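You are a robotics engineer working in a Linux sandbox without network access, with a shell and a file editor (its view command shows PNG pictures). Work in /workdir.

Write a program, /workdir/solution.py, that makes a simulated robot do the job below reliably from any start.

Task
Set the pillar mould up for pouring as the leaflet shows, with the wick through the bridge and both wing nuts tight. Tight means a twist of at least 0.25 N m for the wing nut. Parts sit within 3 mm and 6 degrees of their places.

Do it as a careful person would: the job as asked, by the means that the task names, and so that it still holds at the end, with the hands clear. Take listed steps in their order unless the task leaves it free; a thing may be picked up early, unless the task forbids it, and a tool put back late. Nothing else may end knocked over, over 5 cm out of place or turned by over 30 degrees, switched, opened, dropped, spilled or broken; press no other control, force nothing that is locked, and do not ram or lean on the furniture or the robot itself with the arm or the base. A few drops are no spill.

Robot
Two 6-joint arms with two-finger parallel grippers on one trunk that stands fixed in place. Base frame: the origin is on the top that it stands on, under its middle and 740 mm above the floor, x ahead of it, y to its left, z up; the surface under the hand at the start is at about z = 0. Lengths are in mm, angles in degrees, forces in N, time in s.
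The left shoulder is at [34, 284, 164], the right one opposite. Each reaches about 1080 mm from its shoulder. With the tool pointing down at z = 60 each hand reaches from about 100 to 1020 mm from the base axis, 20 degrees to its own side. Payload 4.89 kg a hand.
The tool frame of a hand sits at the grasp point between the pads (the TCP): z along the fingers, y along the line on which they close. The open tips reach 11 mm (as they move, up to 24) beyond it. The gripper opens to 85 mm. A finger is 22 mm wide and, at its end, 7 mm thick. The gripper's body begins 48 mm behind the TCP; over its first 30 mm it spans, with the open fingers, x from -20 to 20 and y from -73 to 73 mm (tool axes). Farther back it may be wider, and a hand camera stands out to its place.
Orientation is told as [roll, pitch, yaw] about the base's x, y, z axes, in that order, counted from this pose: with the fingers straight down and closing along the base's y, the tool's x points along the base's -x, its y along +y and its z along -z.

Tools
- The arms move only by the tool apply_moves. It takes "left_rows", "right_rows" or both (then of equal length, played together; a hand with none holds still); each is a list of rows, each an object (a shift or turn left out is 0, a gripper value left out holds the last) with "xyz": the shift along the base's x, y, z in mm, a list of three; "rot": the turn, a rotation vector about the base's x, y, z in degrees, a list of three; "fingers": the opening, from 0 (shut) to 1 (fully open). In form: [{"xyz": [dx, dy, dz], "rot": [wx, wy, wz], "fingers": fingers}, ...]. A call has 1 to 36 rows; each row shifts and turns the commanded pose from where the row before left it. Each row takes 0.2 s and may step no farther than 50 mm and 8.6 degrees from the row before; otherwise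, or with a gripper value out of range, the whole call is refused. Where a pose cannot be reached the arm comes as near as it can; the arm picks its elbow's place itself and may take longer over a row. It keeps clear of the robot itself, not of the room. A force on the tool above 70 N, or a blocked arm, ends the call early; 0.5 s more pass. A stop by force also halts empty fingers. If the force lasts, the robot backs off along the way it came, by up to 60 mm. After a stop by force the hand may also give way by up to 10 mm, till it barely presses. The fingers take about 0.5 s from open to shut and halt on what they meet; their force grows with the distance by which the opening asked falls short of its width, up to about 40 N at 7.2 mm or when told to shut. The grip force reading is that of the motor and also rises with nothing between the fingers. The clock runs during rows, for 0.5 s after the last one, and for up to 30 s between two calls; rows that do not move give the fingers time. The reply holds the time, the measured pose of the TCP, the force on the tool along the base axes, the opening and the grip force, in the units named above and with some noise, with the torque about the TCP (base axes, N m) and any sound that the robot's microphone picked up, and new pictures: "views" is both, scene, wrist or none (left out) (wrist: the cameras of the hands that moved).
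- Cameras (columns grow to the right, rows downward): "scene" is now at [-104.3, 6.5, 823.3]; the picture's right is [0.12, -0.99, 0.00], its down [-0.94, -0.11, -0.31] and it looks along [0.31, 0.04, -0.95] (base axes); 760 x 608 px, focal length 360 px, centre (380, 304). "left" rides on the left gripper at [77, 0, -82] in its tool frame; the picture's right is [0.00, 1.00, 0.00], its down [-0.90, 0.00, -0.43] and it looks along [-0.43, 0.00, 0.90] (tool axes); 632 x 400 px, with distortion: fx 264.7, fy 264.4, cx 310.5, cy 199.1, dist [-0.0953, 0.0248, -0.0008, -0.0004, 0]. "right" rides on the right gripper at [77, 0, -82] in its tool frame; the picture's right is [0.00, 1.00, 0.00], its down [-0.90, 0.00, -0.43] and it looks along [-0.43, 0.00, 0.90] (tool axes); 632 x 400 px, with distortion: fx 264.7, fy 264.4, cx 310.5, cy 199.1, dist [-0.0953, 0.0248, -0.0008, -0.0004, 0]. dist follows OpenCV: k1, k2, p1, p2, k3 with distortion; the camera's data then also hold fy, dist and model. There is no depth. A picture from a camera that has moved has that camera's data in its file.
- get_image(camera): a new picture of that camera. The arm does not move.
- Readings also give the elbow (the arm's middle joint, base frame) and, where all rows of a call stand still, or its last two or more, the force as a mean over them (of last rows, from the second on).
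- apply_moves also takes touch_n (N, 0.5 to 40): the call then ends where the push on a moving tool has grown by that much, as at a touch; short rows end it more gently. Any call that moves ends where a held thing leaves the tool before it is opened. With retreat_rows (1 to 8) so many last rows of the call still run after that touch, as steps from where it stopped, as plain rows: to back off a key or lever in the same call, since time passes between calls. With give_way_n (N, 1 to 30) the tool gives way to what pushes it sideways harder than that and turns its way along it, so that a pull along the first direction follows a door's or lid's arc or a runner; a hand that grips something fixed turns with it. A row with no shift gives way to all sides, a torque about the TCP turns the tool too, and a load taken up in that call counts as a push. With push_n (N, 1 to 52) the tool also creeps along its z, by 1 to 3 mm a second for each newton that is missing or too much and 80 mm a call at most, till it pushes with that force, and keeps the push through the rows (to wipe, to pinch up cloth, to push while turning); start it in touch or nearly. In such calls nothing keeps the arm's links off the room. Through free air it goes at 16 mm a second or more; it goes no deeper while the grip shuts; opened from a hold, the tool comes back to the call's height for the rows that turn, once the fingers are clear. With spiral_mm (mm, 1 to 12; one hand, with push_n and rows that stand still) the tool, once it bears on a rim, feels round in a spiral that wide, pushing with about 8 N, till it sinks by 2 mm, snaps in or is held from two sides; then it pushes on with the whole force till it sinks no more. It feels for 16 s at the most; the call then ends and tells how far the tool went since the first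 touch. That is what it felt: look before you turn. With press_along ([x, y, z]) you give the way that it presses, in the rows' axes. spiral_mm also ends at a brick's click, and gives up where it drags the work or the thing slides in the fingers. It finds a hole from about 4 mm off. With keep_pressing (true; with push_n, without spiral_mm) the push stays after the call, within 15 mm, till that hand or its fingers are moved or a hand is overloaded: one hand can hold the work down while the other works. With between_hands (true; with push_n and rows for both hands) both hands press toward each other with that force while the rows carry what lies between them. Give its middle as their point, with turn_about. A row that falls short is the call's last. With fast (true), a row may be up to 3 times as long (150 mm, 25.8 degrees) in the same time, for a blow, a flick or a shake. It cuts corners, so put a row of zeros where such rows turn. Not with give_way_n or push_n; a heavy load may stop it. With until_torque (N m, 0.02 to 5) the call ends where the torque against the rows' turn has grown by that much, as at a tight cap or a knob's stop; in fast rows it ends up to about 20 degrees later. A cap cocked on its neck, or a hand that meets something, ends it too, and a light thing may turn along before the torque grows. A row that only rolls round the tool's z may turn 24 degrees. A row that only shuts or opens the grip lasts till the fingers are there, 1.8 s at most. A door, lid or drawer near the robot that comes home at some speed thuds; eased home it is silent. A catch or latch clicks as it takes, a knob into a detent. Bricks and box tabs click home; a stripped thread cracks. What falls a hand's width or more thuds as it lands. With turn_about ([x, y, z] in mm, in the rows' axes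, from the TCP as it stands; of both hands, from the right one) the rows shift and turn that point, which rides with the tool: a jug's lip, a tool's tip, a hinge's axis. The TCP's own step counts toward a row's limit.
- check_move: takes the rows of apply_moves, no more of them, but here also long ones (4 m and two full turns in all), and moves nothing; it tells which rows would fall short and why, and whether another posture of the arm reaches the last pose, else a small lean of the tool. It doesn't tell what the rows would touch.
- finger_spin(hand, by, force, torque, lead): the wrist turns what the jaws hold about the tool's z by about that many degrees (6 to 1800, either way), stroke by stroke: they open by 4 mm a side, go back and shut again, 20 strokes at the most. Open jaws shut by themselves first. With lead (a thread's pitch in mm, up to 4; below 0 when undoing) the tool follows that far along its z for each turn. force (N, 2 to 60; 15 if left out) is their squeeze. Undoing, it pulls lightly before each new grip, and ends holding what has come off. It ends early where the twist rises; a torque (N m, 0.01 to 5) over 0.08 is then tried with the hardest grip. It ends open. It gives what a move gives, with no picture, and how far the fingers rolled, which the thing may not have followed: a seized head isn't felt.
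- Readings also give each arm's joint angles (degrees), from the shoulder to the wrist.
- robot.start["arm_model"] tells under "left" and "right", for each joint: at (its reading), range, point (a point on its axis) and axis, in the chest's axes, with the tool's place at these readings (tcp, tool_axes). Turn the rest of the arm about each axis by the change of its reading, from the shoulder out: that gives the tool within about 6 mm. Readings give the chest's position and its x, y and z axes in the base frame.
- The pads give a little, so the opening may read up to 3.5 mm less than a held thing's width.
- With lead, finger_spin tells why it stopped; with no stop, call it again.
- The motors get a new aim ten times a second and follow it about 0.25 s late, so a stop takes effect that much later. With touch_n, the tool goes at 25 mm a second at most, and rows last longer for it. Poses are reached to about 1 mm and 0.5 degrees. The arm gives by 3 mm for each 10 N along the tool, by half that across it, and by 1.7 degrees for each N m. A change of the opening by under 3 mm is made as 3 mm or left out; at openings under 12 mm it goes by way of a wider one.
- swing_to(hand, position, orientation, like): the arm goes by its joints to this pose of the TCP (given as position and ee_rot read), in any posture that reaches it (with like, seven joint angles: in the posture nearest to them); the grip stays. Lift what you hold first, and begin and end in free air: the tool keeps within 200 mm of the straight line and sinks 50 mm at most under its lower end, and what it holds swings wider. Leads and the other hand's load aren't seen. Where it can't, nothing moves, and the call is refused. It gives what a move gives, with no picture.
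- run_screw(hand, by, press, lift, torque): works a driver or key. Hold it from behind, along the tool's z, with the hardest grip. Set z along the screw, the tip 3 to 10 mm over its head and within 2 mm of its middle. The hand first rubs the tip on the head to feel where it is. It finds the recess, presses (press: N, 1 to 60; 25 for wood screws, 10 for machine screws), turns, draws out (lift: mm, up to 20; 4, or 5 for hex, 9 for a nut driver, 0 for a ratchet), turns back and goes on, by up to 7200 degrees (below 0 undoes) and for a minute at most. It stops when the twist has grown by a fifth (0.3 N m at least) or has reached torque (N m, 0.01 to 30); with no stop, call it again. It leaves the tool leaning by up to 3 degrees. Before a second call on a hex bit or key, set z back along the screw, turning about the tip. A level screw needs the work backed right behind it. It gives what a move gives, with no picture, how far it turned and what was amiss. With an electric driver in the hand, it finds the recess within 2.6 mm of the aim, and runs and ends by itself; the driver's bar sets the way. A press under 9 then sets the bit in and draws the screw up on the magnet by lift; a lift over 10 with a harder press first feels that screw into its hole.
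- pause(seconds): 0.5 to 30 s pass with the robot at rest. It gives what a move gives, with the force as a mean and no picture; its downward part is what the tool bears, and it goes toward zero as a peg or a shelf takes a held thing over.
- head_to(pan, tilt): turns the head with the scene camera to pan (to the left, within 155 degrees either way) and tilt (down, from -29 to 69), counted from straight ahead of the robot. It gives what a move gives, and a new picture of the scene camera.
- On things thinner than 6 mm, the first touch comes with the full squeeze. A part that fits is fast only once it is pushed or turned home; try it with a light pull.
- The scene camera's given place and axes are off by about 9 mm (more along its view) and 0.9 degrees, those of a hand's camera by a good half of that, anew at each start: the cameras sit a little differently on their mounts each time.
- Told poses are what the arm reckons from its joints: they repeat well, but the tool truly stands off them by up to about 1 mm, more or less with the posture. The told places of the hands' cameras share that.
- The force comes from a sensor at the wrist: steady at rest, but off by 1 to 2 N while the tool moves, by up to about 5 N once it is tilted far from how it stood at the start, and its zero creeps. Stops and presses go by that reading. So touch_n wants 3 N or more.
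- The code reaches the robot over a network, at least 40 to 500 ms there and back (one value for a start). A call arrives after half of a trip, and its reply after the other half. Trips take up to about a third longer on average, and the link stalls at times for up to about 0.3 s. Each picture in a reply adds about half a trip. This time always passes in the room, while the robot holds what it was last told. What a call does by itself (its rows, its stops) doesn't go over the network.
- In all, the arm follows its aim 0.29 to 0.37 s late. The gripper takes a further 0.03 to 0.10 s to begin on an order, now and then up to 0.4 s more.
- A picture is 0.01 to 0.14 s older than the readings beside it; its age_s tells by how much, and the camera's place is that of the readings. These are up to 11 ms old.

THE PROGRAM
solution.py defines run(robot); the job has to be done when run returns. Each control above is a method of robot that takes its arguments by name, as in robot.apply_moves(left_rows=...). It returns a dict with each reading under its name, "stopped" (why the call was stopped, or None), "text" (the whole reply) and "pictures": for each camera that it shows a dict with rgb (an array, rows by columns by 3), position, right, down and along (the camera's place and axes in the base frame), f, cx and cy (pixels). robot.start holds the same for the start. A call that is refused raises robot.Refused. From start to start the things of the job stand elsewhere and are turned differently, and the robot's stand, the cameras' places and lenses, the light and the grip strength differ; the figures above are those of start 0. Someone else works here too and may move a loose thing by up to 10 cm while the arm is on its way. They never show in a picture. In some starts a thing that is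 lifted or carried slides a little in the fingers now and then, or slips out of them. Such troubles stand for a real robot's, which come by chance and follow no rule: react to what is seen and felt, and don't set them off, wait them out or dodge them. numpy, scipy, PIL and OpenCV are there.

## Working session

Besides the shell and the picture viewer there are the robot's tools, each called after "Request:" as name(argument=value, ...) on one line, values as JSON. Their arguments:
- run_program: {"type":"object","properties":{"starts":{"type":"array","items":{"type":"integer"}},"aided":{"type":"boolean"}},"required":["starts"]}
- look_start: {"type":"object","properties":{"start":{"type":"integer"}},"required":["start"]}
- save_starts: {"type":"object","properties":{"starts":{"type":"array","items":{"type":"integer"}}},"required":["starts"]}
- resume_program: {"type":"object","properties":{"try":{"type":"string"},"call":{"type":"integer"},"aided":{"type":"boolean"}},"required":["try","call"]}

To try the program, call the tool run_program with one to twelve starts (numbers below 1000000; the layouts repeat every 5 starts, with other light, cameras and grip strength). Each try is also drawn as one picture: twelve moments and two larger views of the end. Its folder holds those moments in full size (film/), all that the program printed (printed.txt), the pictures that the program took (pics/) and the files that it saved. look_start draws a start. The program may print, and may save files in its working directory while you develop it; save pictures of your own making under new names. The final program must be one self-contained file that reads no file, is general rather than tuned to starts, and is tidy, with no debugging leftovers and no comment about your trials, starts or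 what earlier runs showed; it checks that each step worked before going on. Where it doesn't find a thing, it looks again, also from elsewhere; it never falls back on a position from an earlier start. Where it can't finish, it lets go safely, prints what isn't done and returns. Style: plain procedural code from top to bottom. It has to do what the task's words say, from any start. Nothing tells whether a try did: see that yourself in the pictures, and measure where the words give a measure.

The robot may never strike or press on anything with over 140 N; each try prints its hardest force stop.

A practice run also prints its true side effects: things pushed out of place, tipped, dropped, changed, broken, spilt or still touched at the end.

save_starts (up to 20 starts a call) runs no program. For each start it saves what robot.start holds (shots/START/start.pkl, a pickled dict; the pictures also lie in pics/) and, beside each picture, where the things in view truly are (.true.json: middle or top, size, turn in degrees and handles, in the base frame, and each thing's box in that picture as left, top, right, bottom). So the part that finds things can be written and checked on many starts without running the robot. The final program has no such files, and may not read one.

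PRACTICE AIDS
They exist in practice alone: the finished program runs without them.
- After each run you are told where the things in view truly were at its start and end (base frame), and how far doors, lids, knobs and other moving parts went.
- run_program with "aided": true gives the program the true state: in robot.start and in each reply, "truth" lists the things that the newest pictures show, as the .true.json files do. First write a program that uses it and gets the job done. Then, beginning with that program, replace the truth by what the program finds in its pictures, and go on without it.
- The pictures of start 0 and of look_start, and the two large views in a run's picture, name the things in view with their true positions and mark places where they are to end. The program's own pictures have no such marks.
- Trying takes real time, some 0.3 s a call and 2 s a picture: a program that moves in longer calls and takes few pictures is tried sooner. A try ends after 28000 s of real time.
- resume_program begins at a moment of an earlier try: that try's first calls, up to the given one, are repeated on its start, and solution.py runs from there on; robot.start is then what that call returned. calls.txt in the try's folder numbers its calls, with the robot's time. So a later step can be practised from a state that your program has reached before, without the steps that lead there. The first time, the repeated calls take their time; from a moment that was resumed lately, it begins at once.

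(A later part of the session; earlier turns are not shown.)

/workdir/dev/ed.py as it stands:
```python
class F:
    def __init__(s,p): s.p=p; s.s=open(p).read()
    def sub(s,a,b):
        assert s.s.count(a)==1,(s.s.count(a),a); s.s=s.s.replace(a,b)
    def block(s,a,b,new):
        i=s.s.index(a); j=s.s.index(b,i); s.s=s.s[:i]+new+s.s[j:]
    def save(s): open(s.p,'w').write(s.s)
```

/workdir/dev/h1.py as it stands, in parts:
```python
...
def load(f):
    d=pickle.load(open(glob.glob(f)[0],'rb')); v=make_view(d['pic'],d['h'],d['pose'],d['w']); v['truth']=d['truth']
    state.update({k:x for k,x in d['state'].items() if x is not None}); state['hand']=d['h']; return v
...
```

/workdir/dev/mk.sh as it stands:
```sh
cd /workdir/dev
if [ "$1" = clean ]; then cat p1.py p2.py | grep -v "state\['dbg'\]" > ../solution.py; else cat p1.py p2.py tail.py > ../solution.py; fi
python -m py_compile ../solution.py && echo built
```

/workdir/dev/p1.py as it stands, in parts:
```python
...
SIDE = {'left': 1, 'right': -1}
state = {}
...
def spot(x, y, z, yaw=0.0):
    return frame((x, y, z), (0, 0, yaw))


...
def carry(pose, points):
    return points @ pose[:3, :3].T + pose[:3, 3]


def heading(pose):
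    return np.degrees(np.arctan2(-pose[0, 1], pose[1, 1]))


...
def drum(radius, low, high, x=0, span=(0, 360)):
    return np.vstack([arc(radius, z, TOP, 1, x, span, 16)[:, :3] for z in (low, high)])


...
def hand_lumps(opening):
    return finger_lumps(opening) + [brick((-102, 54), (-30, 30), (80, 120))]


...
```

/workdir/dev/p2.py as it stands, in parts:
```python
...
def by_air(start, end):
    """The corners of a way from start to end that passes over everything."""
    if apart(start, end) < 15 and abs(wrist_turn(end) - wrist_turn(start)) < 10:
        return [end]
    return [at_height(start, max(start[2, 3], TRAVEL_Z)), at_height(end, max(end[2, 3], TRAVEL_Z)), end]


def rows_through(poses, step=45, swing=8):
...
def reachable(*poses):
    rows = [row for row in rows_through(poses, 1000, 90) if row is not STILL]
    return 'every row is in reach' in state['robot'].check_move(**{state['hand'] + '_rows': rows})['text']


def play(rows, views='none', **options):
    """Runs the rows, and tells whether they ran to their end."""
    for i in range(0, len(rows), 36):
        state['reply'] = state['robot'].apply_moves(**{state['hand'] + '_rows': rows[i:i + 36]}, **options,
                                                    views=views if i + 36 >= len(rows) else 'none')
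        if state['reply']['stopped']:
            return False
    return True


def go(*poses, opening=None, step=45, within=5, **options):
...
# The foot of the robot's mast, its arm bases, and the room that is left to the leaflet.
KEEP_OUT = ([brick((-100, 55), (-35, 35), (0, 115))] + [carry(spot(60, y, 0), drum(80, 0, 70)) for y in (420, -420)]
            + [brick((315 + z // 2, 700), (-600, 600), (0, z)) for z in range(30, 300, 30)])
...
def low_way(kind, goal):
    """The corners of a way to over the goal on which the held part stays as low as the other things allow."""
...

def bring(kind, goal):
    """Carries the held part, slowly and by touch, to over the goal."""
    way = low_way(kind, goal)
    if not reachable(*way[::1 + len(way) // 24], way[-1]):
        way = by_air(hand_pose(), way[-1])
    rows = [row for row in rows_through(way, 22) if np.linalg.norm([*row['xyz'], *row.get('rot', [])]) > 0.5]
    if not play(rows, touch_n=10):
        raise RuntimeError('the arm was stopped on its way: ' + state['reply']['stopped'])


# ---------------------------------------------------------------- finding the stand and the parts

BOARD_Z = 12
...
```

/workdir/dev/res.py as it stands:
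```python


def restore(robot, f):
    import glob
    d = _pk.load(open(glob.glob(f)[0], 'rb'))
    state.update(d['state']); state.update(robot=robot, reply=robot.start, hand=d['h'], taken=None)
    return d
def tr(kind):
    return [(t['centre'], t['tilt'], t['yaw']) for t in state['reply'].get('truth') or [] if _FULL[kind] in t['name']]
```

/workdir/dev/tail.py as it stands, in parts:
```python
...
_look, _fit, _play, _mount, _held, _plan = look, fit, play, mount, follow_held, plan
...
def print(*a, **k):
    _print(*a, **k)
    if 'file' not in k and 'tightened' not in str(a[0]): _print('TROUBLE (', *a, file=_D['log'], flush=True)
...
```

```bash
cd /workdir/dev; sed -n 46,54p ../runs/044_start104/calls.txt | tr '\n' ';'; cat > /tmp/x.py <<'E'
def run(robot):
    d = restore(robot, '/workdir/runs/044_start104/018_*.pkl'); state.update(bumps=[], taken=None)
    goal = spot(142.7, 19.3, 60, 48)
    way = low_way('seal', goal)
    rows = [row for row in rows_through(way, 22) if np.linalg.norm([*row['xyz'], *row.get('rot', [])]) > 0.5]
    print([(p[:3,3].round().tolist(), round(heading(p))) for p in way[::4]])
    print(len(rows), reachable(*way[::1 + len(way) // 24], way[-1]))
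    print(robot.check_move(right_rows=rows[:36])['text'])
    _play(rows[:36], touch_n=10)
    print([l for l in state['reply']['text'].split('\n') if not l.startswith('left')])
E
cat p1.py p2.py tail.py res.py /tmp/x.py > ../solution.py
```

```text
46 113.4 s apply_moves;47 115.2 s apply_moves;48 116.8 s apply_moves;49 118.2 s check_move;50 126.8 s apply_moves;51 136.5 s apply_moves;52 138.2 s apply_moves;53 143.5 s apply_moves;54 146.0 s apply_moves;
```

Request:
resume_program(try="044_start104", call=48, aided=true)

```text
start 104: the program ran to its end; ended at 127 s after 3 calls; force stops 0; side effects: mould seal is still touched; picture: runs/046_start104/film.png
truly, at the start (base frame, mm): mould stand middle [143.0, 19.0, 71.0], turned -90.0 degrees; pink mould seal middle [151.0, 292.0, 23.0], turned -103.0 degrees; long wick middle [132.0, 210.0, 66.0], turned -103.0 degrees; mould shell middle [246.0, 277.0, 57.0], turned -103.0 degrees; mould shell middle [226.0, 191.0, 57.0], turned -103.0 degrees; orange clamp band middle [91.0, -157.0, 20.0], turned -74.0 degrees; blue pouring collar middle [116.0, -246.0, 23.0], turned -74.0 degrees; wick bridge middle [186.0, -178.0, 24.0], turned -74.0 degrees; wing nut middle [23.0, -183.0, 22.0], turned -74.0 degrees; pillar mould leaflet middle [462.0, 125.0, 133.0], turned -81.0 degrees
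truly, at the end (base frame, mm): mould stand middle [143.0, 19.0, 71.0], turned -90.0 degrees; pink mould seal middle [64.0, 275.0, 52.0], turned 154.0 degrees; long wick middle [132.0, 210.0, 66.0], turned -103.0 degrees; mould shell middle [246.0, 277.0, 57.0], turned -103.0 degrees; mould shell middle [226.0, 191.0, 57.0], turned -103.0 degrees; orange clamp band middle [91.0, -157.0, 20.0], turned -74.0 degrees; wick bridge middle [186.0, -178.0, 24.0], turned -74.0 degrees; wing nut middle [23.0, -183.0, 22.0], turned -74.0 degrees; shell board middle [193.0, 244.0, 7.0], turned -103.0 degrees; pillar mould leaflet middle [462.0, 125.0, 133.0], turned -81.0 degrees
[([150.0, 292.0, 75.0], 135), ([133.0, 289.0, 75.0], 108), ([103.0, 279.0, 75.0], 108), ([73.0, 279.0, 75.0], 108), ([63.0, 274.0, 75.0], 76), ([63.0, 274.0, 75.0], 28), ([58.0, 244.0, 75.0], 28), ([58.0, 214.0, 75.0], 28), ([58.0, 184.0, 75.0], 28), ([58.0, 154.0, 75.0], 28), ([58.0, 124.0, 75.0], 28), ([68.0, 94.0, 80.0], 28), ([88.0, 64.0, 80.0], 28), ([98.0, 44.0, 144.0], 44), ([128.0, 24.0, 144.0], 44)]
51 True
right hand would fall short: row 25 (row 25: the arm would meet the other arm; short by 0.0 mm and 3.0 degrees; another posture of the arm reaches the last pose)
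['t: 126.9', 'right_position: [63.4, 275.2, 75.5]', 'right_ee_rot: [0.2, 0.1, 31.7]', 'right_wrist_force: [-0.1, 0.9, 0.4]', 'right_torque: [-0.12, -0.04, 0.02]', 'right_gripper_width: 41.5', 'right_finger_force: 5.7', 'right_joint angles: [78.5, 34.7, 0.0, 85.3, 120.1, 89.8, 46.8]', 'right_elbow: [101.1, -181.2, 513.0]', 'right hand out of reach, approached as far as the arm can: row 25 (row 25: the arm would meet the other arm; short by 0.0 mm and 3.0 degrees)', "right joints allow a turn about the tool's z of: [0.0, -120.0]", 'chest position: [-0.1, -0.1, 164.0]', 'chest axes: [[1.0, 0.0, 0.0], [0.0, 1.0, 0.0], [0.0, 0.0, 1.0]]']
```

```bash
cd /workdir/dev; cat > /tmp/e.py <<'E'
from ed import F
f=F('p2.py')
f.block("def play(rows","def go(",'''def play(rows, **options):
    """Runs the rows as far as the arm can follow them. Tells whether that went without a stop."""
    for i in range(0, len(rows), 36):
        state['reply'] = state['robot'].apply_moves(**{state['hand'] + '_rows': rows[i:i + 36]}, **options)
        if state['reply']['stopped'] or 'out of reach' in state['reply']['text']:
            break
    return not state['reply']['stopped']


''')
f.block("def bring(kind, goal):","# ---------------------------------------------------------------- finding the stand",'''def bring(kind, goal):
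    """Carries the held part, slowly and by touch, to over the goal: low down, or by air where the arm can't follow that."""
    way = low_way(kind, goal)
    if reachable(*way[::1 + len(way) // 24], way[-1]):
        rows = [row for row in rows_through(way, 22) if np.linalg.norm([*row['xyz'], *row.get('rot', [])]) > 0.5]
        if not play(rows, touch_n=10):
            raise RuntimeError('the arm was stopped on its way: ' + state['reply']['stopped'])
    if np.linalg.norm((hand_pose() - way[-1])[:3, 3]) > 8:
        go(*by_air(hand_pose(), way[-1]), step=22, touch_n=10)


''')
f.sub("drum(80, 0, 70)","drum(75, 0, 230)")
f.save()
E
PYTHONPATH=. python /tmp/e.py; sh mk.sh; cat > /tmp/t.py <<'E'
exec(open('h1.py').read())
OLD=[KEEP_OUT[0]]+[carry(spot(60, y, 0), drum(80, 0, 70)) for y in (420, -420)]+KEEP_OUT[3:]; NEW=KEEP_OUT
for s in range(100,105):
    fs=sorted(glob.glob(f'../runs/044_start{s}/[0-9]*.pkl'))
    for a,b in zip(fs,fs[1:]):
        if a.endswith('pick.pkl') and b.endswith('put.pkl'):
            k=os.path.basename(a).split('_')[1]; A=load(a); B=load(b)
            hand_pose=lambda:A['pose']; reading=lambda n:A['opening']
            goal=spot(*state['stand'][:2,3],0,heading(B['pose'])) if k=='seal' else B['pose']
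            r=[]
            for KEEP_OUT in (OLD,NEW):
                w=low_way(k,goal); z=np.array([(p@state['held'])[2,3] for p in w[::2]])
                cam=min(np.hypot(*(carry(p,np.array([-102.,0,0]))[:2]-(60,-420*SIDE[state['hand']]))) for p in w)
                r.append('n%d first %.0f mean %.0f cam %.0f'%(len(z),z[0],z.mean(),cam))
            if r[0]!=r[1]: print(s,k,r)
E
python /tmp/t.py
```

```text
built
100 seal ['n28 first 42 mean 47 cam 229', 'n28 first 125 mean 50 cam 231']
101 seal ['n35 first 42 mean 47 cam 248', 'n35 first 42 mean 47 cam 262']
101 collar ['n21 first 28 mean 59 cam 247', 'n21 first 28 mean 59 cam 252']
102 seal ['n24 first 43 mean 53 cam 170', 'n21 first 43 mean 58 cam 243']
103 seal ['n26 first 43 mean 52 cam 241', 'n26 first 43 mean 53 cam 246']
104 seal ['n31 first 42 mean 47 cam 206', 'n38 first 45 mean 45 cam 257']
```

```bash
cd /workdir/dev; cat > /tmp/t.py <<'E'
exec(open('h1.py').read())
K=KEEP_OUT
for s in (100,105,102,107,104,109):
    fs=sorted(glob.glob(f'../runs/044_start{s}/[0-9]*.pkl'))
    for a,b in list(zip(fs,fs[1:]))[:20]:
        if a.endswith('pick.pkl') and b.endswith('put.pkl'):
            k=os.path.basename(a).split('_')[1]; A=load(a); B=load(b)
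            hand_pose=lambda:A['pose']; reading=lambda n:A['opening']
            goal=spot(*state['stand'][:2,3],0,48 if s==104 else heading(B['pose']))
            r=[]
            for R,H in ((80,70),(65,230),(70,230),(75,230)):
                KEEP_OUT=[K[0]]+[carry(spot(60, y, 0), drum(R, 0, H)) for y in (420, -420)]+K[3:]
                w=low_way(k,goal); z=np.array([(p@state['held'])[2,3] for p in w[::2]])
                pts=np.vstack(hand_lumps(41))
                d=[np.hypot(*(carry(p,pts)[:,:2]-(60,420)).T).min() for p in w]
                r.append('n%d first %.0f mean %.0f d0 %.0f d %.0f'%(len(z),z[0],z.mean(),d[0],min(d)))
            print(s,k,r)
E
python /tmp/t.py
```

```text
100 seal ['n28 first 42 mean 47 d0 82 d 82', 'n28 first 46 mean 47 d0 82 d 82', 'n28 first 46 mean 47 d0 82 d 82', 'n28 first 125 mean 50 d0 82 d 82']
105 seal ['n28 first 42 mean 48 d0 84 d 84', 'n29 first 45 mean 49 d0 84 d 84', 'n29 first 45 mean 49 d0 84 d 84', 'n29 first 124 mean 52 d0 84 d 84']
102 seal ['n24 first 43 mean 53 d0 96 d 70', 'n24 first 43 mean 54 d0 96 d 90', 'n24 first 43 mean 54 d0 96 d 90', 'n21 first 43 mean 58 d0 96 d 96']
107 seal ['n24 first 42 mean 52 d0 96 d 71', 'n24 first 42 mean 53 d0 96 d 88', 'n23 first 42 mean 53 d0 96 d 92', 'n21 first 42 mean 57 d0 96 d 96']
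104 seal ['n30 first 42 mean 50 d0 100 d 65', 'n28 first 42 mean 52 d0 100 d 94', 'n28 first 42 mean 52 d0 100 d 95', 'n27 first 45 mean 52 d0 100 d 98']
109 seal ['n29 first 42 mean 50 d0 101 d 81', 'n28 first 42 mean 50 d0 101 d 98', 'n28 first 42 mean 51 d0 101 d 100', 'n28 first 42 mean 51 d0 101 d 101']
```

```bash
cd /workdir/dev; sed -i 's/drum(75, 0, 230)/drum(70, 0, 230)/' p2.py; sh mk.sh
```

```text
built
```

Request:
run_program(starts=[107,110,111,112,113,114,115,116,117,118,119,120], aided=true)

```text
start 107: the program ran to its end; ended at 820 s after 302 calls; force stops 0; side effects: none; picture: runs/047_start107/film.png
truly, at the start (base frame, mm): mould stand middle [148.0, 25.0, 71.0], turned -90.0 degrees; pink mould seal middle [89.0, 267.0, 23.0], turned -81.0 degrees; long wick middle [102.0, 184.0, 66.0], turned -81.0 degrees; mould shell middle [183.0, 287.0, 57.0], turned -81.0 degrees; mould shell middle [196.0, 200.0, 57.0], turned -81.0 degrees; orange clamp band middle [99.0, -139.0, 20.0], turned -87.0 degrees; blue pouring collar middle [104.0, -231.0, 23.0], turned -87.0 degrees; wick bridge middle [188.0, -180.0, 24.0], turned -87.0 degrees; wing nut middle [28.0, -149.0, 22.0], turned -87.0 degrees; wing nut middle [32.0, -229.0, 22.0], turned -87.0 degrees; pillar mould leaflet middle [483.0, -77.0, 133.0], turned -82.0 degrees
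truly, at the end (base frame, mm): mould stand middle [148.0, 25.0, 71.0], turned -90.0 degrees; pink mould seal middle [147.0, 25.0, 25.0], turned -92.0 degrees; long wick middle [147.0, 25.0, 85.0], turned -120.0 degrees; mould shell middle [135.0, 153.0, 20.0], turned 112.0 degrees; mould shell middle [161.0, 26.0, 62.0], turned -88.0 degrees; orange clamp band middle [99.0, -139.0, 20.0], turned -87.0 degrees; blue pouring collar middle [104.0, -231.0, 23.0], turned -87.0 degrees; wick bridge middle [188.0, -180.0, 24.0], turned -87.0 degrees; wing nut middle [28.0, -149.0, 22.0], turned -87.0 degrees; wing nut middle [32.0, -229.0, 22.0], turned -87.0 degrees; pillar mould leaflet middle [483.0, -77.0, 133.0], turned -82.0 degrees; collar board middle [110.0, -184.0, 11.0], turned -87.0 degrees
shell: the arm was stopped on its way: stopped in row 36 (right hand): the held thing left the tool; the commanded pose is now the measured one
shell: it lies tilted by 91 degrees; setting it right
shell: the arm was stopped on its way: stopped in row 12 (right hand): the held thing left the tool; the commanded pose is now the measured one
shell: it lies tilted by 90 degrees; setting it right
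shell: the arm was stopped on its way: stopped in row 6 (right hand): the held thing left the tool; the commanded pose is now the measured one
shell: the arm was stopped on its way: stopped in row 3 (right hand): the held thing left the tool; the commanded pose is now the measured one
shell: it lies tilted by 92 degrees; setting it right
shell: the fingers met something on their way down
shell: it lies tilted by 92 degrees; setting it right
shell: there is no clear way to stand it up
shell: it lies tilted by 92 degrees; setting it right
shell: there is no clear way to stand it up
shell: it lies tilted by 88 degrees; setting it right
shell: there is no clear way to stand it up
shell: it lies tilted by 86 degrees; setting it right
shell: there is no clear way to stand it up
shell: it lies tilted by 88 degrees; setting it right
shell: there is no clear way to stand it up
Stopped: the shell could not be mounted. Not done: shell, band, collar, bridge, nut, nut

start 110: the program ran to its end; ended at 1075 s after 407 calls; force stops 0; side effects: none; picture: runs/047_start110/film.png
truly, at the start (base frame, mm): mould stand middle [188.0, 30.0, 71.0], turned -85.0 degrees; pink mould seal middle [113.0, 287.0, 23.0], turned -86.0 degrees; long wick middle [119.0, 203.0, 66.0], turned -86.0 degrees; mould shell middle [208.0, 300.0, 57.0], turned -86.0 degrees; mould shell middle [215.0, 212.0, 57.0], turned -86.0 degrees; orange clamp band middle [103.0, -167.0, 20.0], turned -83.0 degrees; blue pouring collar middle [113.0, -259.0, 23.0], turned -83.0 degrees; wick bridge middle [193.0, -203.0, 24.0], turned -83.0 degrees; wing nut middle [32.0, -182.0, 22.0], turned -83.0 degrees; wing nut middle [41.0, -261.0, 22.0], turned -83.0 degrees; pillar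 mould leaflet middle [441.0, 61.0, 133.0], turned -101.0 degrees; shell board middle [168.0, 253.0, 7.0], turned -86.0 degrees
truly, at the end (base frame, mm): mould stand middle [187.0, 30.0, 71.0], turned -84.0 degrees; pink mould seal middle [187.0, 31.0, 24.0], turned 178.0 degrees; long wick middle [187.0, 31.0, 85.0], turned -120.0 degrees; mould shell middle [174.0, 30.0, 62.0], turned 96.0 degrees; mould shell middle [201.0, 32.0, 62.0], turned -84.0 degrees; orange clamp band middle [187.0, 30.0, 69.0], turned -47.0 degrees; blue pouring collar middle [187.0, 30.0, 110.0], turned -77.0 degrees; wick bridge middle [187.0, 30.0, 125.0], turned -84.0 degrees; wing nut middle [193.0, -25.0, 139.0], turned 24.0 degrees; wing nut middle [181.0, 86.0, 139.0], turned 28.0 degrees; pillar mould leaflet middle [441.0, 61.0, 133.0], turned -101.0 degrees; shell board middle [168.0, 253.0, 7.0], turned -86.0 degrees
nut: tightened to 0.72 N m
nut: tightened to 0.70 N m
The mould is set up and both wing nuts are tight.

start 111: the program ran to its end; ended at 1381 s after 528 calls; force stops 0; side effects: none; picture: runs/047_start111/film.png
truly, at the start (base frame, mm): mould stand middle [201.0, 7.0, 71.0], turned -57.0 degrees; pink mould seal middle [175.0, 294.0, 23.0], turned -110.0 degrees; long wick middle [147.0, 215.0, 66.0], turned -110.0 degrees; mould shell middle [267.0, 267.0, 57.0], turned -110.0 degrees; mould shell middle [237.0, 184.0, 57.0], turned -110.0 degrees; orange clamp band middle [105.0, -184.0, 20.0], turned -84.0 degrees; blue pouring collar middle [115.0, -276.0, 23.0], turned -84.0 degrees; wick bridge middle [195.0, -221.0, 24.0], turned -84.0 degrees; wing nut middle [34.0, -198.0, 22.0], turned -84.0 degrees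; pillar mould leaflet middle [483.0, 58.0, 133.0], turned -88.0 degrees
truly, at the end (base frame, mm): mould stand middle [201.0, 7.0, 71.0], turned -57.0 degrees; pink mould seal middle [201.0, 7.0, 25.0], turned -148.0 degrees; long wick middle [202.0, 7.0, 85.0], turned -118.0 degrees; mould shell middle [190.0, 0.0, 62.0], turned 124.0 degrees; mould shell middle [213.0, 15.0, 62.0], turned -56.0 degrees; orange clamp band middle [201.0, 8.0, 69.0], turned -50.0 degrees; blue pouring collar middle [201.0, 7.0, 110.0], turned -21.0 degrees; wick bridge middle [193.0, -221.0, 24.0], turned -83.0 degrees; wing nut middle [34.0, -198.0, 22.0], turned -84.0 degrees; wing nut middle [42.0, -278.0, 22.0], turned -84.0 degrees; pillar mould leaflet middle [483.0, 58.0, 133.0], turned -88.0 degrees; shell board middle [211.0, 240.0, 7.0], turned -110.0 degrees
band: the fingers closed on nothing
band: the arm was stopped on its way: stopped in row 3 (left hand): the held thing left the tool; the commanded pose is now the measured one
band: the fingers closed on nothing
band: it lies tilted by 0 degrees; setting it right
bridge: the fingers closed on nothing
bridge: the fingers closed on nothing
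bridge: it lies tilted by 0 degrees; setting it right
bridge: there is no clear way to stand it up
bridge: it lies tilted by 0 degrees; setting it right
bridge: there is no clear way to stand it up
bridge: it lies tilted by 0 degrees; setting it right
bridge: there is no clear way to stand it up
bridge: it lies tilted by 0 degrees; setting it right
bridge: there is no clear way to stand it up
bridge: it lies tilted by 0 degrees; setting it right
bridge: there is no clear way to stand it up
bridge: it lies tilted by 0 degrees; setting it right
bridge: there is no clear way to stand it up
bridge: it lies tilted by 0 degrees; setting it right
bridge: there is no clear way to stand it up
bridge: it lies tilted by 0 degrees; setting it right
bridge: there is no clear way to stand it up
Stopped: the bridge could not be mounted. Not done: bridge, nut, nut

start 112: the program ran to its end; ended at 1233 s after 510 calls; force stops 0; side effects: none; picture: runs/047_start112/film.png
truly, at the start (base frame, mm): mould stand middle [148.0, 25.0, 71.0], turned -90.0 degrees; pink mould seal middle [89.0, 267.0, 23.0], turned -81.0 degrees; long wick middle [102.0, 184.0, 66.0], turned -81.0 degrees; mould shell middle [183.0, 287.0, 57.0], turned -81.0 degrees; mould shell middle [196.0, 200.0, 57.0], turned -81.0 degrees; orange clamp band middle [99.0, -139.0, 20.0], turned -87.0 degrees; blue pouring collar middle [104.0, -231.0, 23.0], turned -87.0 degrees; wick bridge middle [188.0, -180.0, 24.0], turned -87.0 degrees; wing nut middle [28.0, -149.0, 22.0], turned -87.0 degrees; wing nut middle [32.0, -229.0, 22.0], turned -87.0 degrees; pillar mould leaflet middle [482.0, -74.0, 133.0], turned -82.0 degrees
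truly, at the end (base frame, mm): mould stand middle [147.0, 25.0, 71.0], turned -90.0 degrees; pink mould seal middle [147.0, 25.0, 24.0], turned -52.0 degrees; long wick middle [147.0, 25.0, 84.0], turned -121.0 degrees; mould shell middle [133.0, 24.0, 62.0], turned 91.0 degrees; mould shell middle [161.0, 25.0, 62.0], turned -89.0 degrees; orange clamp band middle [146.0, 24.0, 69.0], turned -132.0 degrees; blue pouring collar middle [147.0, 24.0, 110.0], turned -86.0 degrees; wick bridge middle [147.0, 25.0, 125.0], turned -90.0 degrees; wing nut middle [147.0, -31.0, 139.0], turned 17.0 degrees; wing nut middle [146.0, 81.0, 139.0], turned 27.0 degrees; pillar mould leaflet middle [482.0, -74.0, 133.0], turned -82.0 degrees; shell board middle [146.0, 237.0, 7.0], turned -81.0 degrees
seal: it is not where it was seen
bridge: the arm was stopped on its way: stopped in row 8 (left hand): the held thing left the tool; the commanded pose is now the measured one
nut: tightened to 0.63 N m
nut: the arm was stopped on its way: stopped in row 19 (left hand): the held thing left the tool; the commanded pose is now the measured one
nut: tightened to 0.69 N m
The mould is set up and both wing nuts are tight.

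start 113: the program ran to its end; ended at 1234 s after 441 calls; force stops 0; side effects: none; picture: runs/047_start113/film.png
truly, at the start (base frame, mm): mould stand middle [152.0, 19.0, 71.0], turned -88.0 degrees; pink mould seal middle [162.0, 298.0, 23.0], turned -100.0 degrees; long wick middle [147.0, 216.0, 66.0], turned -100.0 degrees; mould shell middle [258.0, 287.0, 57.0], turned -100.0 degrees; mould shell middle [242.0, 200.0, 57.0], turned -100.0 degrees; orange clamp band middle [169.0, -139.0, 20.0], turned -100.0 degrees; blue pouring collar middle [154.0, -230.0, 23.0], turned -100.0 degrees; wick bridge middle [246.0, -199.0, 24.0], turned -100.0 degrees; wing nut middle [97.0, -133.0, 22.0], turned -100.0 degrees; wing nut middle [84.0, -212.0, 22.0], turned -100.0 degrees; pillar mould leaflet middle [476.0, 30.0, 133.0], turned -101.0 degrees
truly, at the end (base frame, mm): mould stand middle [152.0, 21.0, 71.0], turned -89.0 degrees; pink mould seal middle [152.0, 21.0, 24.0], turned 175.0 degrees; long wick middle [152.0, 21.0, 84.0], turned -140.0 degrees; mould shell middle [139.0, 21.0, 62.0], turned 91.0 degrees; mould shell middle [167.0, 22.0, 62.0], turned -88.0 degrees; orange clamp band middle [153.0, 21.0, 69.0], turned -68.0 degrees; blue pouring collar middle [153.0, 21.0, 110.0], turned -124.0 degrees; wick bridge middle [153.0, 21.0, 125.0], turned -89.0 degrees; wing nut middle [154.0, -35.0, 139.0], turned 27.0 degrees; wing nut middle [151.0, 77.0, 139.0], turned 30.0 degrees; pillar mould leaflet middle [476.0, 30.0, 133.0], turned -101.0 degrees; shell board middle [207.0, 252.0, 7.0], turned -100.0 degrees
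collar: the arm was stopped on its way: stopped in row 30 (left hand): the held thing left the tool; the commanded pose is now the measured one
nut: tightened to 0.67 N m
nut: tightened to 0.64 N m
The mould is set up and both wing nuts are tight.

start 114: the program ran to its end; ended at 1011 s after 418 calls; force stops 0; side effects: none; picture: runs/047_start114/film.png
truly, at the start (base frame, mm): mould stand middle [143.0, 19.0, 71.0], turned -90.0 degrees; long wick middle [132.0, 210.0, 66.0], turned -103.0 degrees; mould shell middle [246.0, 277.0, 57.0], turned -103.0 degrees; mould shell middle [226.0, 191.0, 57.0], turned -103.0 degrees; orange clamp band middle [91.0, -157.0, 20.0], turned -74.0 degrees; blue pouring collar middle [116.0, -246.0, 23.0], turned -74.0 degrees; wick bridge middle [186.0, -178.0, 24.0], turned -74.0 degrees; wing nut middle [23.0, -183.0, 22.0], turned -74.0 degrees; wing nut middle [46.0, -260.0, 22.0], turned -74.0 degrees; pillar mould leaflet middle [462.0, 125.0, 133.0], turned -81.0 degrees
truly, at the end (base frame, mm): mould stand middle [142.0, 19.0, 71.0], turned -90.0 degrees; pink mould seal middle [142.0, 19.0, 24.0], turned 180.0 degrees; long wick middle [142.0, 19.0, 84.0], turned -144.0 degrees; mould shell middle [128.0, 19.0, 62.0], turned 91.0 degrees; mould shell middle [156.0, 20.0, 62.0], turned -90.0 degrees; orange clamp band middle [142.0, 20.0, 69.0], turned -80.0 degrees; blue pouring collar middle [142.0, 19.0, 110.0], turned -74.0 degrees; wick bridge middle [142.0, 19.0, 125.0], turned -90.0 degrees; wing nut middle [142.0, -37.0, 139.0], turned 25.0 degrees; wing nut middle [142.0, 75.0, 139.0], turned 29.0 degrees; pillar mould leaflet middle [462.0, 125.0, 133.0], turned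 -81.0 degrees; shell board middle [193.0, 244.0, 7.0], turned -103.0 degrees
nut: tightened to 0.82 N m
nut: tightened to 0.71 N m
The mould is set up and both wing nuts are tight.

start 115: the program ran to its end; ended at 1035 s after 400 calls; force stops 0; side effects: none; picture: runs/047_start115/film.png
truly, at the start (base frame, mm): mould stand middle [188.0, 30.0, 71.0], turned -85.0 degrees; pink mould seal middle [113.0, 287.0, 23.0], turned -86.0 degrees; long wick middle [119.0, 203.0, 66.0], turned -86.0 degrees; mould shell middle [208.0, 300.0, 57.0], turned -86.0 degrees; mould shell middle [214.0, 212.0, 57.0], turned -86.0 degrees; orange clamp band middle [103.0, -167.0, 20.0], turned -83.0 degrees; blue pouring collar middle [114.0, -259.0, 23.0], turned -83.0 degrees; wick bridge middle [193.0, -203.0, 24.0], turned -83.0 degrees; wing nut middle [32.0, -182.0, 22.0], turned -83.0 degrees; wing nut middle [41.0, -261.0, 22.0], turned -83.0 degrees; pillar mould leaflet middle [441.0, 62.0, 133.0], turned -101.0 degrees
truly, at the end (base frame, mm): mould stand middle [187.0, 31.0, 71.0], turned -84.0 degrees; pink mould seal middle [187.0, 31.0, 24.0], turned 178.0 degrees; long wick middle [187.0, 31.0, 85.0], turned -121.0 degrees; mould shell middle [173.0, 30.0, 62.0], turned 96.0 degrees; mould shell middle [201.0, 33.0, 62.0], turned -84.0 degrees; orange clamp band middle [187.0, 31.0, 69.0], turned -48.0 degrees; blue pouring collar middle [187.0, 31.0, 110.0], turned -78.0 degrees; wick bridge middle [187.0, 30.0, 125.0], turned -85.0 degrees; wing nut middle [193.0, -25.0, 139.0], turned 8.0 degrees; wing nut middle [182.0, 87.0, 139.0], turned 33.0 degrees; pillar mould leaflet middle [441.0, 62.0, 133.0], turned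 -101.0 degrees; shell board middle [167.0, 253.0, 7.0], turned -86.0 degrees
nut: tightened to 0.73 N m
nut: tightened to 0.64 N m
The mould is set up and both wing nuts are tight.

start 116: the program ran to its end; ended at 1294 s after 527 calls; force stops 0; side effects: none; picture: runs/047_start116/film.png
truly, at the start (base frame, mm): mould stand middle [201.0, 7.0, 71.0], turned -57.0 degrees; pink mould seal middle [175.0, 294.0, 23.0], turned -110.0 degrees; long wick middle [147.0, 215.0, 66.0], turned -110.0 degrees; mould shell middle [267.0, 267.0, 57.0], turned -110.0 degrees; mould shell middle [237.0, 184.0, 57.0], turned -110.0 degrees; orange clamp band middle [105.0, -184.0, 20.0], turned -84.0 degrees; blue pouring collar middle [115.0, -276.0, 23.0], turned -84.0 degrees; wick bridge middle [195.0, -221.0, 24.0], turned -84.0 degrees; wing nut middle [34.0, -198.0, 22.0], turned -84.0 degrees; pillar mould leaflet middle [483.0, 58.0, 133.0], turned -88.0 degrees; shell board middle [211.0, 240.0, 7.0], turned -110.0 degrees
truly, at the end (base frame, mm): mould stand middle [201.0, 8.0, 71.0], turned -57.0 degrees; pink mould seal middle [201.0, 8.0, 24.0], turned -149.0 degrees; long wick middle [201.0, 8.0, 84.0], turned -118.0 degrees; mould shell middle [189.0, 1.0, 62.0], turned 123.0 degrees; mould shell middle [212.0, 16.0, 62.0], turned -57.0 degrees; orange clamp band middle [201.0, 8.0, 69.0], turned 9.0 degrees; blue pouring collar middle [200.0, 9.0, 110.0], turned -20.0 degrees; wick bridge middle [201.0, 8.0, 125.0], turned -57.0 degrees; wing nut middle [231.0, -39.0, 139.0], turned 27.0 degrees; wing nut middle [170.0, 55.0, 139.0], turned 10.0 degrees; pillar mould leaflet middle [483.0, 58.0, 133.0], turned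 -88.0 degrees; shell board middle [211.0, 240.0, 7.0], turned -110.0 degrees
band: it is not where it was seen
nut: tightened to 0.72 N m
nut: the nut does not bind
nut: the nut does not bind
nut: tightened to 0.68 N m
The mould is set up and both wing nuts are tight.

start 117: the program ran to its end; ended at 1126 s after 462 calls; force stops 0; side effects: none; picture: runs/047_start117/film.png
truly, at the start (base frame, mm): mould stand middle [148.0, 25.0, 71.0], turned -90.0 degrees; pink mould seal middle [89.0, 267.0, 23.0], turned -81.0 degrees; long wick middle [102.0, 184.0, 66.0], turned -81.0 degrees; mould shell middle [183.0, 287.0, 57.0], turned -81.0 degrees; mould shell middle [196.0, 200.0, 57.0], turned -81.0 degrees; orange clamp band middle [99.0, -139.0, 20.0], turned -87.0 degrees; blue pouring collar middle [104.0, -231.0, 23.0], turned -87.0 degrees; wick bridge middle [188.0, -180.0, 24.0], turned -87.0 degrees; wing nut middle [28.0, -149.0, 22.0], turned -87.0 degrees; wing nut middle [32.0, -229.0, 22.0], turned -87.0 degrees; pillar mould leaflet middle [482.0, -74.0, 133.0], turned -82.0 degrees
truly, at the end (base frame, mm): mould stand middle [148.0, 25.0, 71.0], turned -90.0 degrees; pink mould seal middle [148.0, 25.0, 25.0], turned -91.0 degrees; long wick middle [147.0, 25.0, 85.0], turned -119.0 degrees; mould shell middle [134.0, 25.0, 62.0], turned 90.0 degrees; mould shell middle [161.0, 25.0, 62.0], turned -90.0 degrees; orange clamp band middle [148.0, 26.0, 69.0], turned -133.0 degrees; blue pouring collar middle [148.0, 25.0, 110.0], turned -132.0 degrees; wick bridge middle [230.0, -152.0, 4.0], turned -86.0 degrees; wing nut middle [28.0, -149.0, 22.0], turned -87.0 degrees; wing nut middle [32.0, -229.0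, 22.0], turned -87.0 degrees; pillar mould leaflet middle [482.0, -74.0, 133.0], turned -82.0 degrees; shell board middle [146.0, 237.0, 7.0], turned -81.0 degrees
shell: the arm was stopped on its way: stopped in row 2 (right hand): the held thing left the tool; the commanded pose is now the measured one
bridge: the arm was stopped on its way: stopped in row 4 (left hand): the held thing left the tool; the commanded pose is now the measured one
bridge: the fingers met something on their way down
bridge: it lies tilted by 0 degrees; setting it right
bridge: there is no clear way to stand it up
bridge: it lies tilted by 0 degrees; setting it right
bridge: there is no clear way to stand it up
bridge: it lies tilted by 0 degrees; setting it right
bridge: there is no clear way to stand it up
bridge: it lies tilted by 0 degrees; setting it right
bridge: there is no clear way to stand it up
bridge: it lies tilted by 0 degrees; setting it right
bridge: there is no clear way to stand it up
bridge: it lies tilted by 0 degrees; setting it right
bridge: there is no clear way to stand it up
bridge: it lies tilted by 0 degrees; setting it right
bridge: there is no clear way to stand it up
bridge: it lies tilted by 0 degrees; setting it right
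bridge: there is no clear way to stand it up
Stopped: the bridge could not be mounted. Not done: bridge, nut, nut

start 118: the program ran to its end; ended at 1866 s after 625 calls; force stops 0; side effects: none; picture: runs/047_start118/film.png
truly, at the start (base frame, mm): mould stand middle [152.0, 19.0, 71.0], turned -88.0 degrees; pink mould seal middle [162.0, 298.0, 23.0], turned -100.0 degrees; long wick middle [147.0, 216.0, 66.0], turned -100.0 degrees; mould shell middle [258.0, 287.0, 57.0], turned -100.0 degrees; mould shell middle [242.0, 200.0, 57.0], turned -100.0 degrees; orange clamp band middle [169.0, -139.0, 20.0], turned -100.0 degrees; blue pouring collar middle [154.0, -230.0, 23.0], turned -100.0 degrees; wick bridge middle [246.0, -199.0, 24.0], turned -100.0 degrees; wing nut middle [97.0, -133.0, 22.0], turned -100.0 degrees; wing nut middle [84.0, -212.0, 22.0], turned -100.0 degrees; pillar mould leaflet middle [476.0, 30.0, 133.0], turned -101.0 degrees; shell board middle [207.0, 252.0, 7.0], turned -100.0 degrees
truly, at the end (base frame, mm): mould stand middle [152.0, 19.0, 71.0], turned -88.0 degrees; pink mould seal middle [152.0, 19.0, 25.0], turned -29.0 degrees; long wick middle [152.0, 18.0, 85.0], turned -140.0 degrees; mould shell middle [139.0, 18.0, 62.0], turned 92.0 degrees; mould shell middle [166.0, 19.0, 62.0], turned -88.0 degrees; orange clamp band middle [153.0, 19.0, 69.0], turned -68.0 degrees; blue pouring collar middle [152.0, 19.0, 110.0], turned -97.0 degrees; wick bridge middle [152.0, 19.0, 125.0], turned -89.0 degrees; wing nut middle [154.0, -37.0, 139.0], turned 24.0 degrees; wing nut middle [229.0, 216.0, 19.0], turned -163.0 degrees; pillar mould leaflet middle [476.0, 30.0, 133.0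], turned -101.0 degrees; collar board middle [170.0, -186.0, 11.0], turned -100.0 degrees
seal: it is not where it was seen
nut: tightened to 0.82 N m
nut: the arm was stopped on its way: stopped in row 20 (left hand): the held thing left the tool; the commanded pose is now the measured one
nut: the arm was stopped on its way: stopped in row 1 (left hand): the held thing left the tool; the commanded pose is now the measured one
nut: it lies tilted by 93 degrees; setting it right
nut: there is no clear way to take it
nut: it was not found standing anywhere
nut: it is not where it was seen
nut: it was not found standing anywhere
nut: there is no clear way to take it
nut: it is not where it was seen
nut: it is not where it was seen
nut: it was not found standing anywhere
Stopped: the nut could not be mounted. Not done: nut

start 119: the program ran to its end; ended at 1015 s after 404 calls; force stops 0; side effects: none; picture: runs/047_start119/film.png
truly, at the start (base frame, mm): mould stand middle [143.0, 19.0, 71.0], turned -90.0 degrees; pink mould seal middle [151.0, 292.0, 23.0], turned -103.0 degrees; long wick middle [132.0, 210.0, 66.0], turned -103.0 degrees; mould shell middle [246.0, 277.0, 57.0], turned -103.0 degrees; mould shell middle [226.0, 191.0, 57.0], turned -103.0 degrees; orange clamp band middle [91.0, -157.0, 20.0], turned -74.0 degrees; blue pouring collar middle [116.0, -246.0, 23.0], turned -74.0 degrees; wick bridge middle [186.0, -178.0, 24.0], turned -74.0 degrees; wing nut middle [23.0, -183.0, 22.0], turned -74.0 degrees; pillar mould leaflet middle [462.0, 125.0, 133.0], turned -81.0 degrees
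truly, at the end (base frame, mm): mould stand middle [144.0, 20.0, 71.0], turned -90.0 degrees; pink mould seal middle [144.0, 20.0, 24.0], turned 170.0 degrees; long wick middle [143.0, 20.0, 84.0], turned -145.0 degrees; mould shell middle [130.0, 20.0, 62.0], turned 90.0 degrees; mould shell middle [157.0, 20.0, 62.0], turned -90.0 degrees; orange clamp band middle [144.0, 19.0, 69.0], turned -45.0 degrees; blue pouring collar middle [143.0, 19.0, 110.0], turned -44.0 degrees; wick bridge middle [144.0, 20.0, 125.0], turned -91.0 degrees; wing nut middle [143.0, -36.0, 139.0], turned 26.0 degrees; wing nut middle [144.0, 76.0, 139.0], turned 28.0 degrees; pillar mould leaflet middle [462.0, 125.0, 133.0], turned -81.0 degrees; shell board middle [193.0, 244.0, 7.0], turned -103.0 degrees
nut: tightened to 0.67 N m
nut: tightened to 0.63 N m
The mould is set up and both wing nuts are tight.

start 120: the program ran to its end; ended at 1220 s after 505 calls; force stops 0; side effects: none; picture: runs/047_start120/film.png
truly, at the start (base frame, mm): mould stand middle [188.0, 30.0, 71.0], turned -85.0 degrees; pink mould seal middle [113.0, 287.0, 23.0], turned -86.0 degrees; long wick middle [119.0, 203.0, 66.0], turned -86.0 degrees; mould shell middle [208.0, 300.0, 57.0], turned -86.0 degrees; mould shell middle [215.0, 212.0, 57.0], turned -86.0 degrees; orange clamp band middle [103.0, -167.0, 20.0], turned -83.0 degrees; blue pouring collar middle [113.0, -259.0, 23.0], turned -83.0 degrees; wick bridge middle [193.0, -203.0, 24.0], turned -83.0 degrees; wing nut middle [32.0, -182.0, 22.0], turned -83.0 degrees; pillar mould leaflet middle [441.0, 61.0, 133.0], turned -101.0 degrees
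truly, at the end (base frame, mm): mould stand middle [187.0, 30.0, 71.0], turned -84.0 degrees; pink mould seal middle [187.0, 31.0, 24.0], turned -119.0 degrees; long wick middle [188.0, 30.0, 85.0], turned -113.0 degrees; mould shell middle [173.0, 28.0, 62.0], turned 97.0 degrees; mould shell middle [201.0, 32.0, 62.0], turned -83.0 degrees; orange clamp band middle [187.0, 30.0, 69.0], turned -47.0 degrees; blue pouring collar middle [187.0, 30.0, 110.0], turned -75.0 degrees; wick bridge middle [187.0, 30.0, 125.0], turned -84.0 degrees; wing nut middle [193.0, -25.0, 139.0], turned 24.0 degrees; wing nut middle [182.0, 86.0, 139.0], turned 34.0 degrees; pillar mould leaflet middle [441.0, 61.0, 133.0], turned -101.0 degrees; shell board middle [168.0, 253.0, 7.0], turned -86.0 degrees
seal: it is not where it was seen
collar: the arm was stopped on its way: stopped in row 11 (left hand): the force on the tool changed by as much as was asked; the commanded pose now lies on the row's line, as far along as the tool got
nut: tightened to 0.73 N m
nut: tightened to 0.63 N m
The mould is set up and both wing nuts are tight.
```

```bash
cd /workdir/runs; sed -n '/===== band/,$p' 047_start111/log.txt | grep -E "grip|pick.* t |TROUBLE|=====|refit|fit pick|bring|HELD|PLAN" | cut -c1-175 | head -64; sed -n '/===== bridge/,$p' 047_start111/log.txt | grep -E "grip|pick.* t |refit|sink" | cut -c1-175 | head -14
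```

```text
===== band
   PLAN band yaw -120 lean [ 0.  0. -0.] gap 16
LOOK 054_band_pick t 443.9 [ 127.3 -225.1  174.9] yaw -120 w 74.4
LOOK 055_band_pick t 446.4 [ 105.6 -184.5   72.2] yaw -120 w 74.4
   fit refit band q 0.79 [ 105.1 -183.6   12. ] moved [-0. -0.  0.] [0. 0. 0.] err [0.1 0.4 0. ] yaw 84 tilt 0
LOOK 056_band_pick t 454.6 [ 105.6 -184.2   37.4] yaw -120 w 74.4
   fit refit band q 0.76 [ 105.1 -183.6   12. ] moved [ 0. -0.  0.] [0. 0. 0.] err [0.1 0.4 0. ] yaw 84 tilt 0
   grip 3 ok [ 106.2 -184.5   41.6] yaw -120 F [ 0.3  0.1 10.1] Tz 0.02 w 49.3 
LOOK 057_band_pick t 463.6 [ 106.2 -184.4   41.6] yaw -120 w 49.3
TROUBLE ( band: the fingers closed on nothing
TROUBLE ( band: the arm was stopped on its way: stopped in row 3 (left hand): the held thing left the tool; the commanded pose is now the measured one
   PLAN band yaw -120 lean [ 0.  0. -0.] gap 15
LOOK 072_band_pick t 529.1 [ 124.4 -224.1  175.8] yaw -120 w 74.4
LOOK 073_band_pick t 531.6 [ 102.4 -181.8   71.7] yaw -120 w 74.4
   fit refit band q 0.83 [ 102.2 -182.3   12. ] moved [ 0. -0.  0.] [0. 0. 0.] err [0.2 0.7 0. ] yaw 84 tilt 0
LOOK 074_band_pick t 539.9 [ 102.1 -183.1   35.7] yaw -120 w 74.4
   fit refit band q 0.71 [ 102.2 -182.3   12. ] moved [-0. -0.  0.] [0. 0. 0.] err [0.2 0.7 0. ] yaw 84 tilt 0
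   grip 3 ok [ 102. -183.   42.] yaw -120 F [-1.4  0.8  9.9] Tz 0.01 w 48.7 
LOOK 075_band_pick t 548.0 [ 102.1 -183.    42. ] yaw -120 w 48.7
TROUBLE ( band: the fingers closed on nothing
TROUBLE ( band: it lies tilted by 0 degrees; setting it right
   grip 3 ok [ 101.3 -182.7   31.7] yaw 0 F [-0.8 -0.3 -1. ] Tz 0.01 w 58.0 
   grip 3 ok [224.2 188.9  31.8] yaw -0 F [-0.5 -0.7 -0.1] Tz 0.04 w 76.0 
   PLAN band yaw 90 lean [0. 0. 0.] gap 25
LOOK 096_band_pick t 708.6 [184.4 213.6 175.7] yaw 90 w 74.1
LOOK 097_band_pick t 711.1 [224.2 188.4  71.4] yaw 90 w 74.1
   fit refit band q 0.55 [223.7 188.5  12. ] moved [-0.1  0.   0. ] [0. 0. 0.] err [-0.3  0.5  0. ] yaw 83 tilt 0
LOOK 098_band_pick t 719.3 [224.1 188.4  37. ] yaw 90 w 74.1
   fit refit band q 0.55 [223.6 188.3  12. ] moved [-0.1 -0.1  0. ] [0. 0. 0.] err [-0.4  0.3  0. ] yaw 83 tilt 0
   grip 3 ok [223.2 188.5  37.8] yaw 90 F [0.6 0.5 0.4] Tz 0.00 w 58.0 
LOOK 099_band_pick t 727.3 [223.2 188.5  37.8] yaw 90 w 58.0
   bring 27 ok [201.5   7.2 181.9] yaw 123 F [ 0.5  0.7 -0.2] Tz -0.01 w 58.0 
   HELD band [  0.   -0.2 -25.9] [0. 0. 0.] true [ -0.3  -0.2 -25.9] yaw -173 tilt 0
   HELD band [ -0.2  -0.2 -25.9] [-0.  -0.1  0. ] true [ -0.6  -0.5 -26.4] yaw -173 tilt 0
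   grip 3 ok [200.3   6.2  92.8] yaw 123 F [0.1 0.4 0.4] Tz -0.01 w 74.1 
===== collar
   PLAN collar yaw -120 lean [ 0.  0. -0.] gap 14
LOOK 109_collar_pick t 828.3 [ 137.3 -316.4  175.6] yaw -120 w 74.1
LOOK 110_collar_pick t 830.9 [ 114.8 -276.    70. ] yaw -120 w 74.1
   fit refit collar q 0.83 [ 115. -275.   12.] moved [0.  0.1 0. ] [0. 0. 0.] err [-0.  1.  0.] yaw 84 tilt 0
LOOK 111_collar_pick t 839.1 [ 114.9 -275.3   35. ] yaw -120 w 74.1
   fit refit collar q 0.70 [ 115.1 -275.    12. ] moved [ 0.1 -0.1  0. ] [0. 0. 0.] err [0.1 1.  0. ] yaw 84 tilt 0
   grip 3 ok [ 114.7 -275.5   35.5] yaw -120 F [-0.8 -0.5 -0.3] Tz 0.01 w 58.3 
LOOK 112_collar_pick t 847.1 [ 114.7 -275.5   35.5] yaw -120 w 58.3
   bring 39 ok [201.4   6.6 179.8] yaw -57 F [-1.1 -0.6 -0.3] Tz 0.02 w 58.3 
   HELD collar [ -2.7  -0.3 -26.7] [-0.2  0.7 -0. ] true [ -2.7  -3.3 -23.7] yaw 36 tilt 0
   HELD collar [ -2.5  -0.2 -26.4] [-0.2  0.8 -0. ] true [ -3.7  -3.3 -24.4] yaw 36 tilt 1
   grip 3 ok [203.1   5.8 121.9] yaw -57 F [-0.5 -0.4 -0.5] Tz 0.03 w 74.4 
===== bridge
   PLAN bridge yaw -84 lean [0. 0. 0.] gap 66
LOOK 118_bridge_pick t 905.1 [ 237.8 -240.9  175.1] yaw -84 w 40.0
LOOK 119_bridge_pick t 907.8 [ 195.3 -219.9   81. ] yaw -84 w 40.0
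   fit refit bridge q 0.82 [ 195.2 -220.3   20. ] moved [ 0.2 -0.1  0. ] [0. 0. 0.] err [0.2 0.7 0. ] yaw 0 tilt 0
LOOK 120_bridge_pick t 916.1 [ 195.2 -220.6   46. ] yaw -84 w 40.0
   fit refit bridge q 0.77 [ 195.5 -220.4   20. ] moved [0.1 0.3 0. ] [0.  0.  0.1] err [0.5 0.6 0. ] yaw 0 tilt 0
   grip 3 ok [ 196.2 -220.6   45.1] yaw -84 F [-0.5 -0.4 -0.4] Tz 0.02 w 0.0 
LOOK 121_bridge_pick t 924.1 [ 196.2 -220.6   45.1] yaw -84 w 0.0
TROUBLE ( bridge: the fingers closed on nothing
   PLAN bridge yaw -84 lean [0. 0. 0.] gap 66
LOOK 136_bridge_pick t 991.6 [ 236.5 -241.2  175.7] yaw -84 w 40.0
LOOK 137_bridge_pick t 994.4 [ 192.8 -221.    80.7] yaw -84 w 40.0
   fit refit bridge q 0.87 [ 193.1 -220.6   20. ] moved [ 0.  -0.1  0. ] [ 0.  0. -0.] err [0.1 0.4 0. ] yaw -1 tilt 0
LOOK 138_bridge_pick t 1002.6 [ 192.6 -221.3   46.6] yaw -84 w 40.0
   fit refit bridge q 0.77 [ 193.2 -220.7   20. ] moved [0.2 0.1 0. ] [0.  0.  0.1] err [0.2 0.3 0. ] yaw -0 tilt 0
LOOK 118_bridge_pick t 905.1 [ 237.8 -240.9  175.1] yaw -84 w 40.0
LOOK 119_bridge_pick t 907.8 [ 195.3 -219.9   81. ] yaw -84 w 40.0
   fit refit bridge q 0.82 [ 195.2 -220.3   20. ] moved [ 0.2 -0.1  0. ] [0. 0. 0.] err [0.2 0.7 0. ] yaw 0 tilt 0
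   sink 12 ok [ 195.2 -220.5   45.9] yaw -84 F [-0.6 -0.3  0. ] Tz 0.04 w 40.0 
LOOK 120_bridge_pick t 916.1 [ 195.2 -220.6   46. ] yaw -84 w 40.0
   fit refit bridge q 0.77 [ 195.5 -220.4   20. ] moved [0.1 0.3 0. ] [0.  0.  0.1] err [0.5 0.6 0. ] yaw 0 tilt 0
   grip 3 ok [ 196.2 -220.6   45.1] yaw -84 F [-0.5 -0.4 -0.4] Tz 0.02 w 0.0 
LOOK 121_bridge_pick t 924.1 [ 196.2 -220.6   45.1] yaw -84 w 0.0
LOOK 136_bridge_pick t 991.6 [ 236.5 -241.2  175.7] yaw -84 w 40.0
LOOK 137_bridge_pick t 994.4 [ 192.8 -221.    80.7] yaw -84 w 40.0
   fit refit bridge q 0.87 [ 193.1 -220.6   20. ] moved [ 0.  -0.1  0. ] [ 0.  0. -0.] err [0.1 0.4 0. ] yaw -1 tilt 0
   sink 12 ok [ 192.6 -221.2   46.5] yaw -84 F [-0.5 -0.5  0.1] Tz 0.03 w 40.0 
LOOK 138_bridge_pick t 1002.6 [ 192.6 -221.3   46.6] yaw -84 w 40.0
   fit refit bridge q 0.77 [ 193.2 -220.7   20. ] moved [0.2 0.1 0. ] [0.  0.  0.1] err [0.2 0.3 0. ] yaw -0 tilt 0
```

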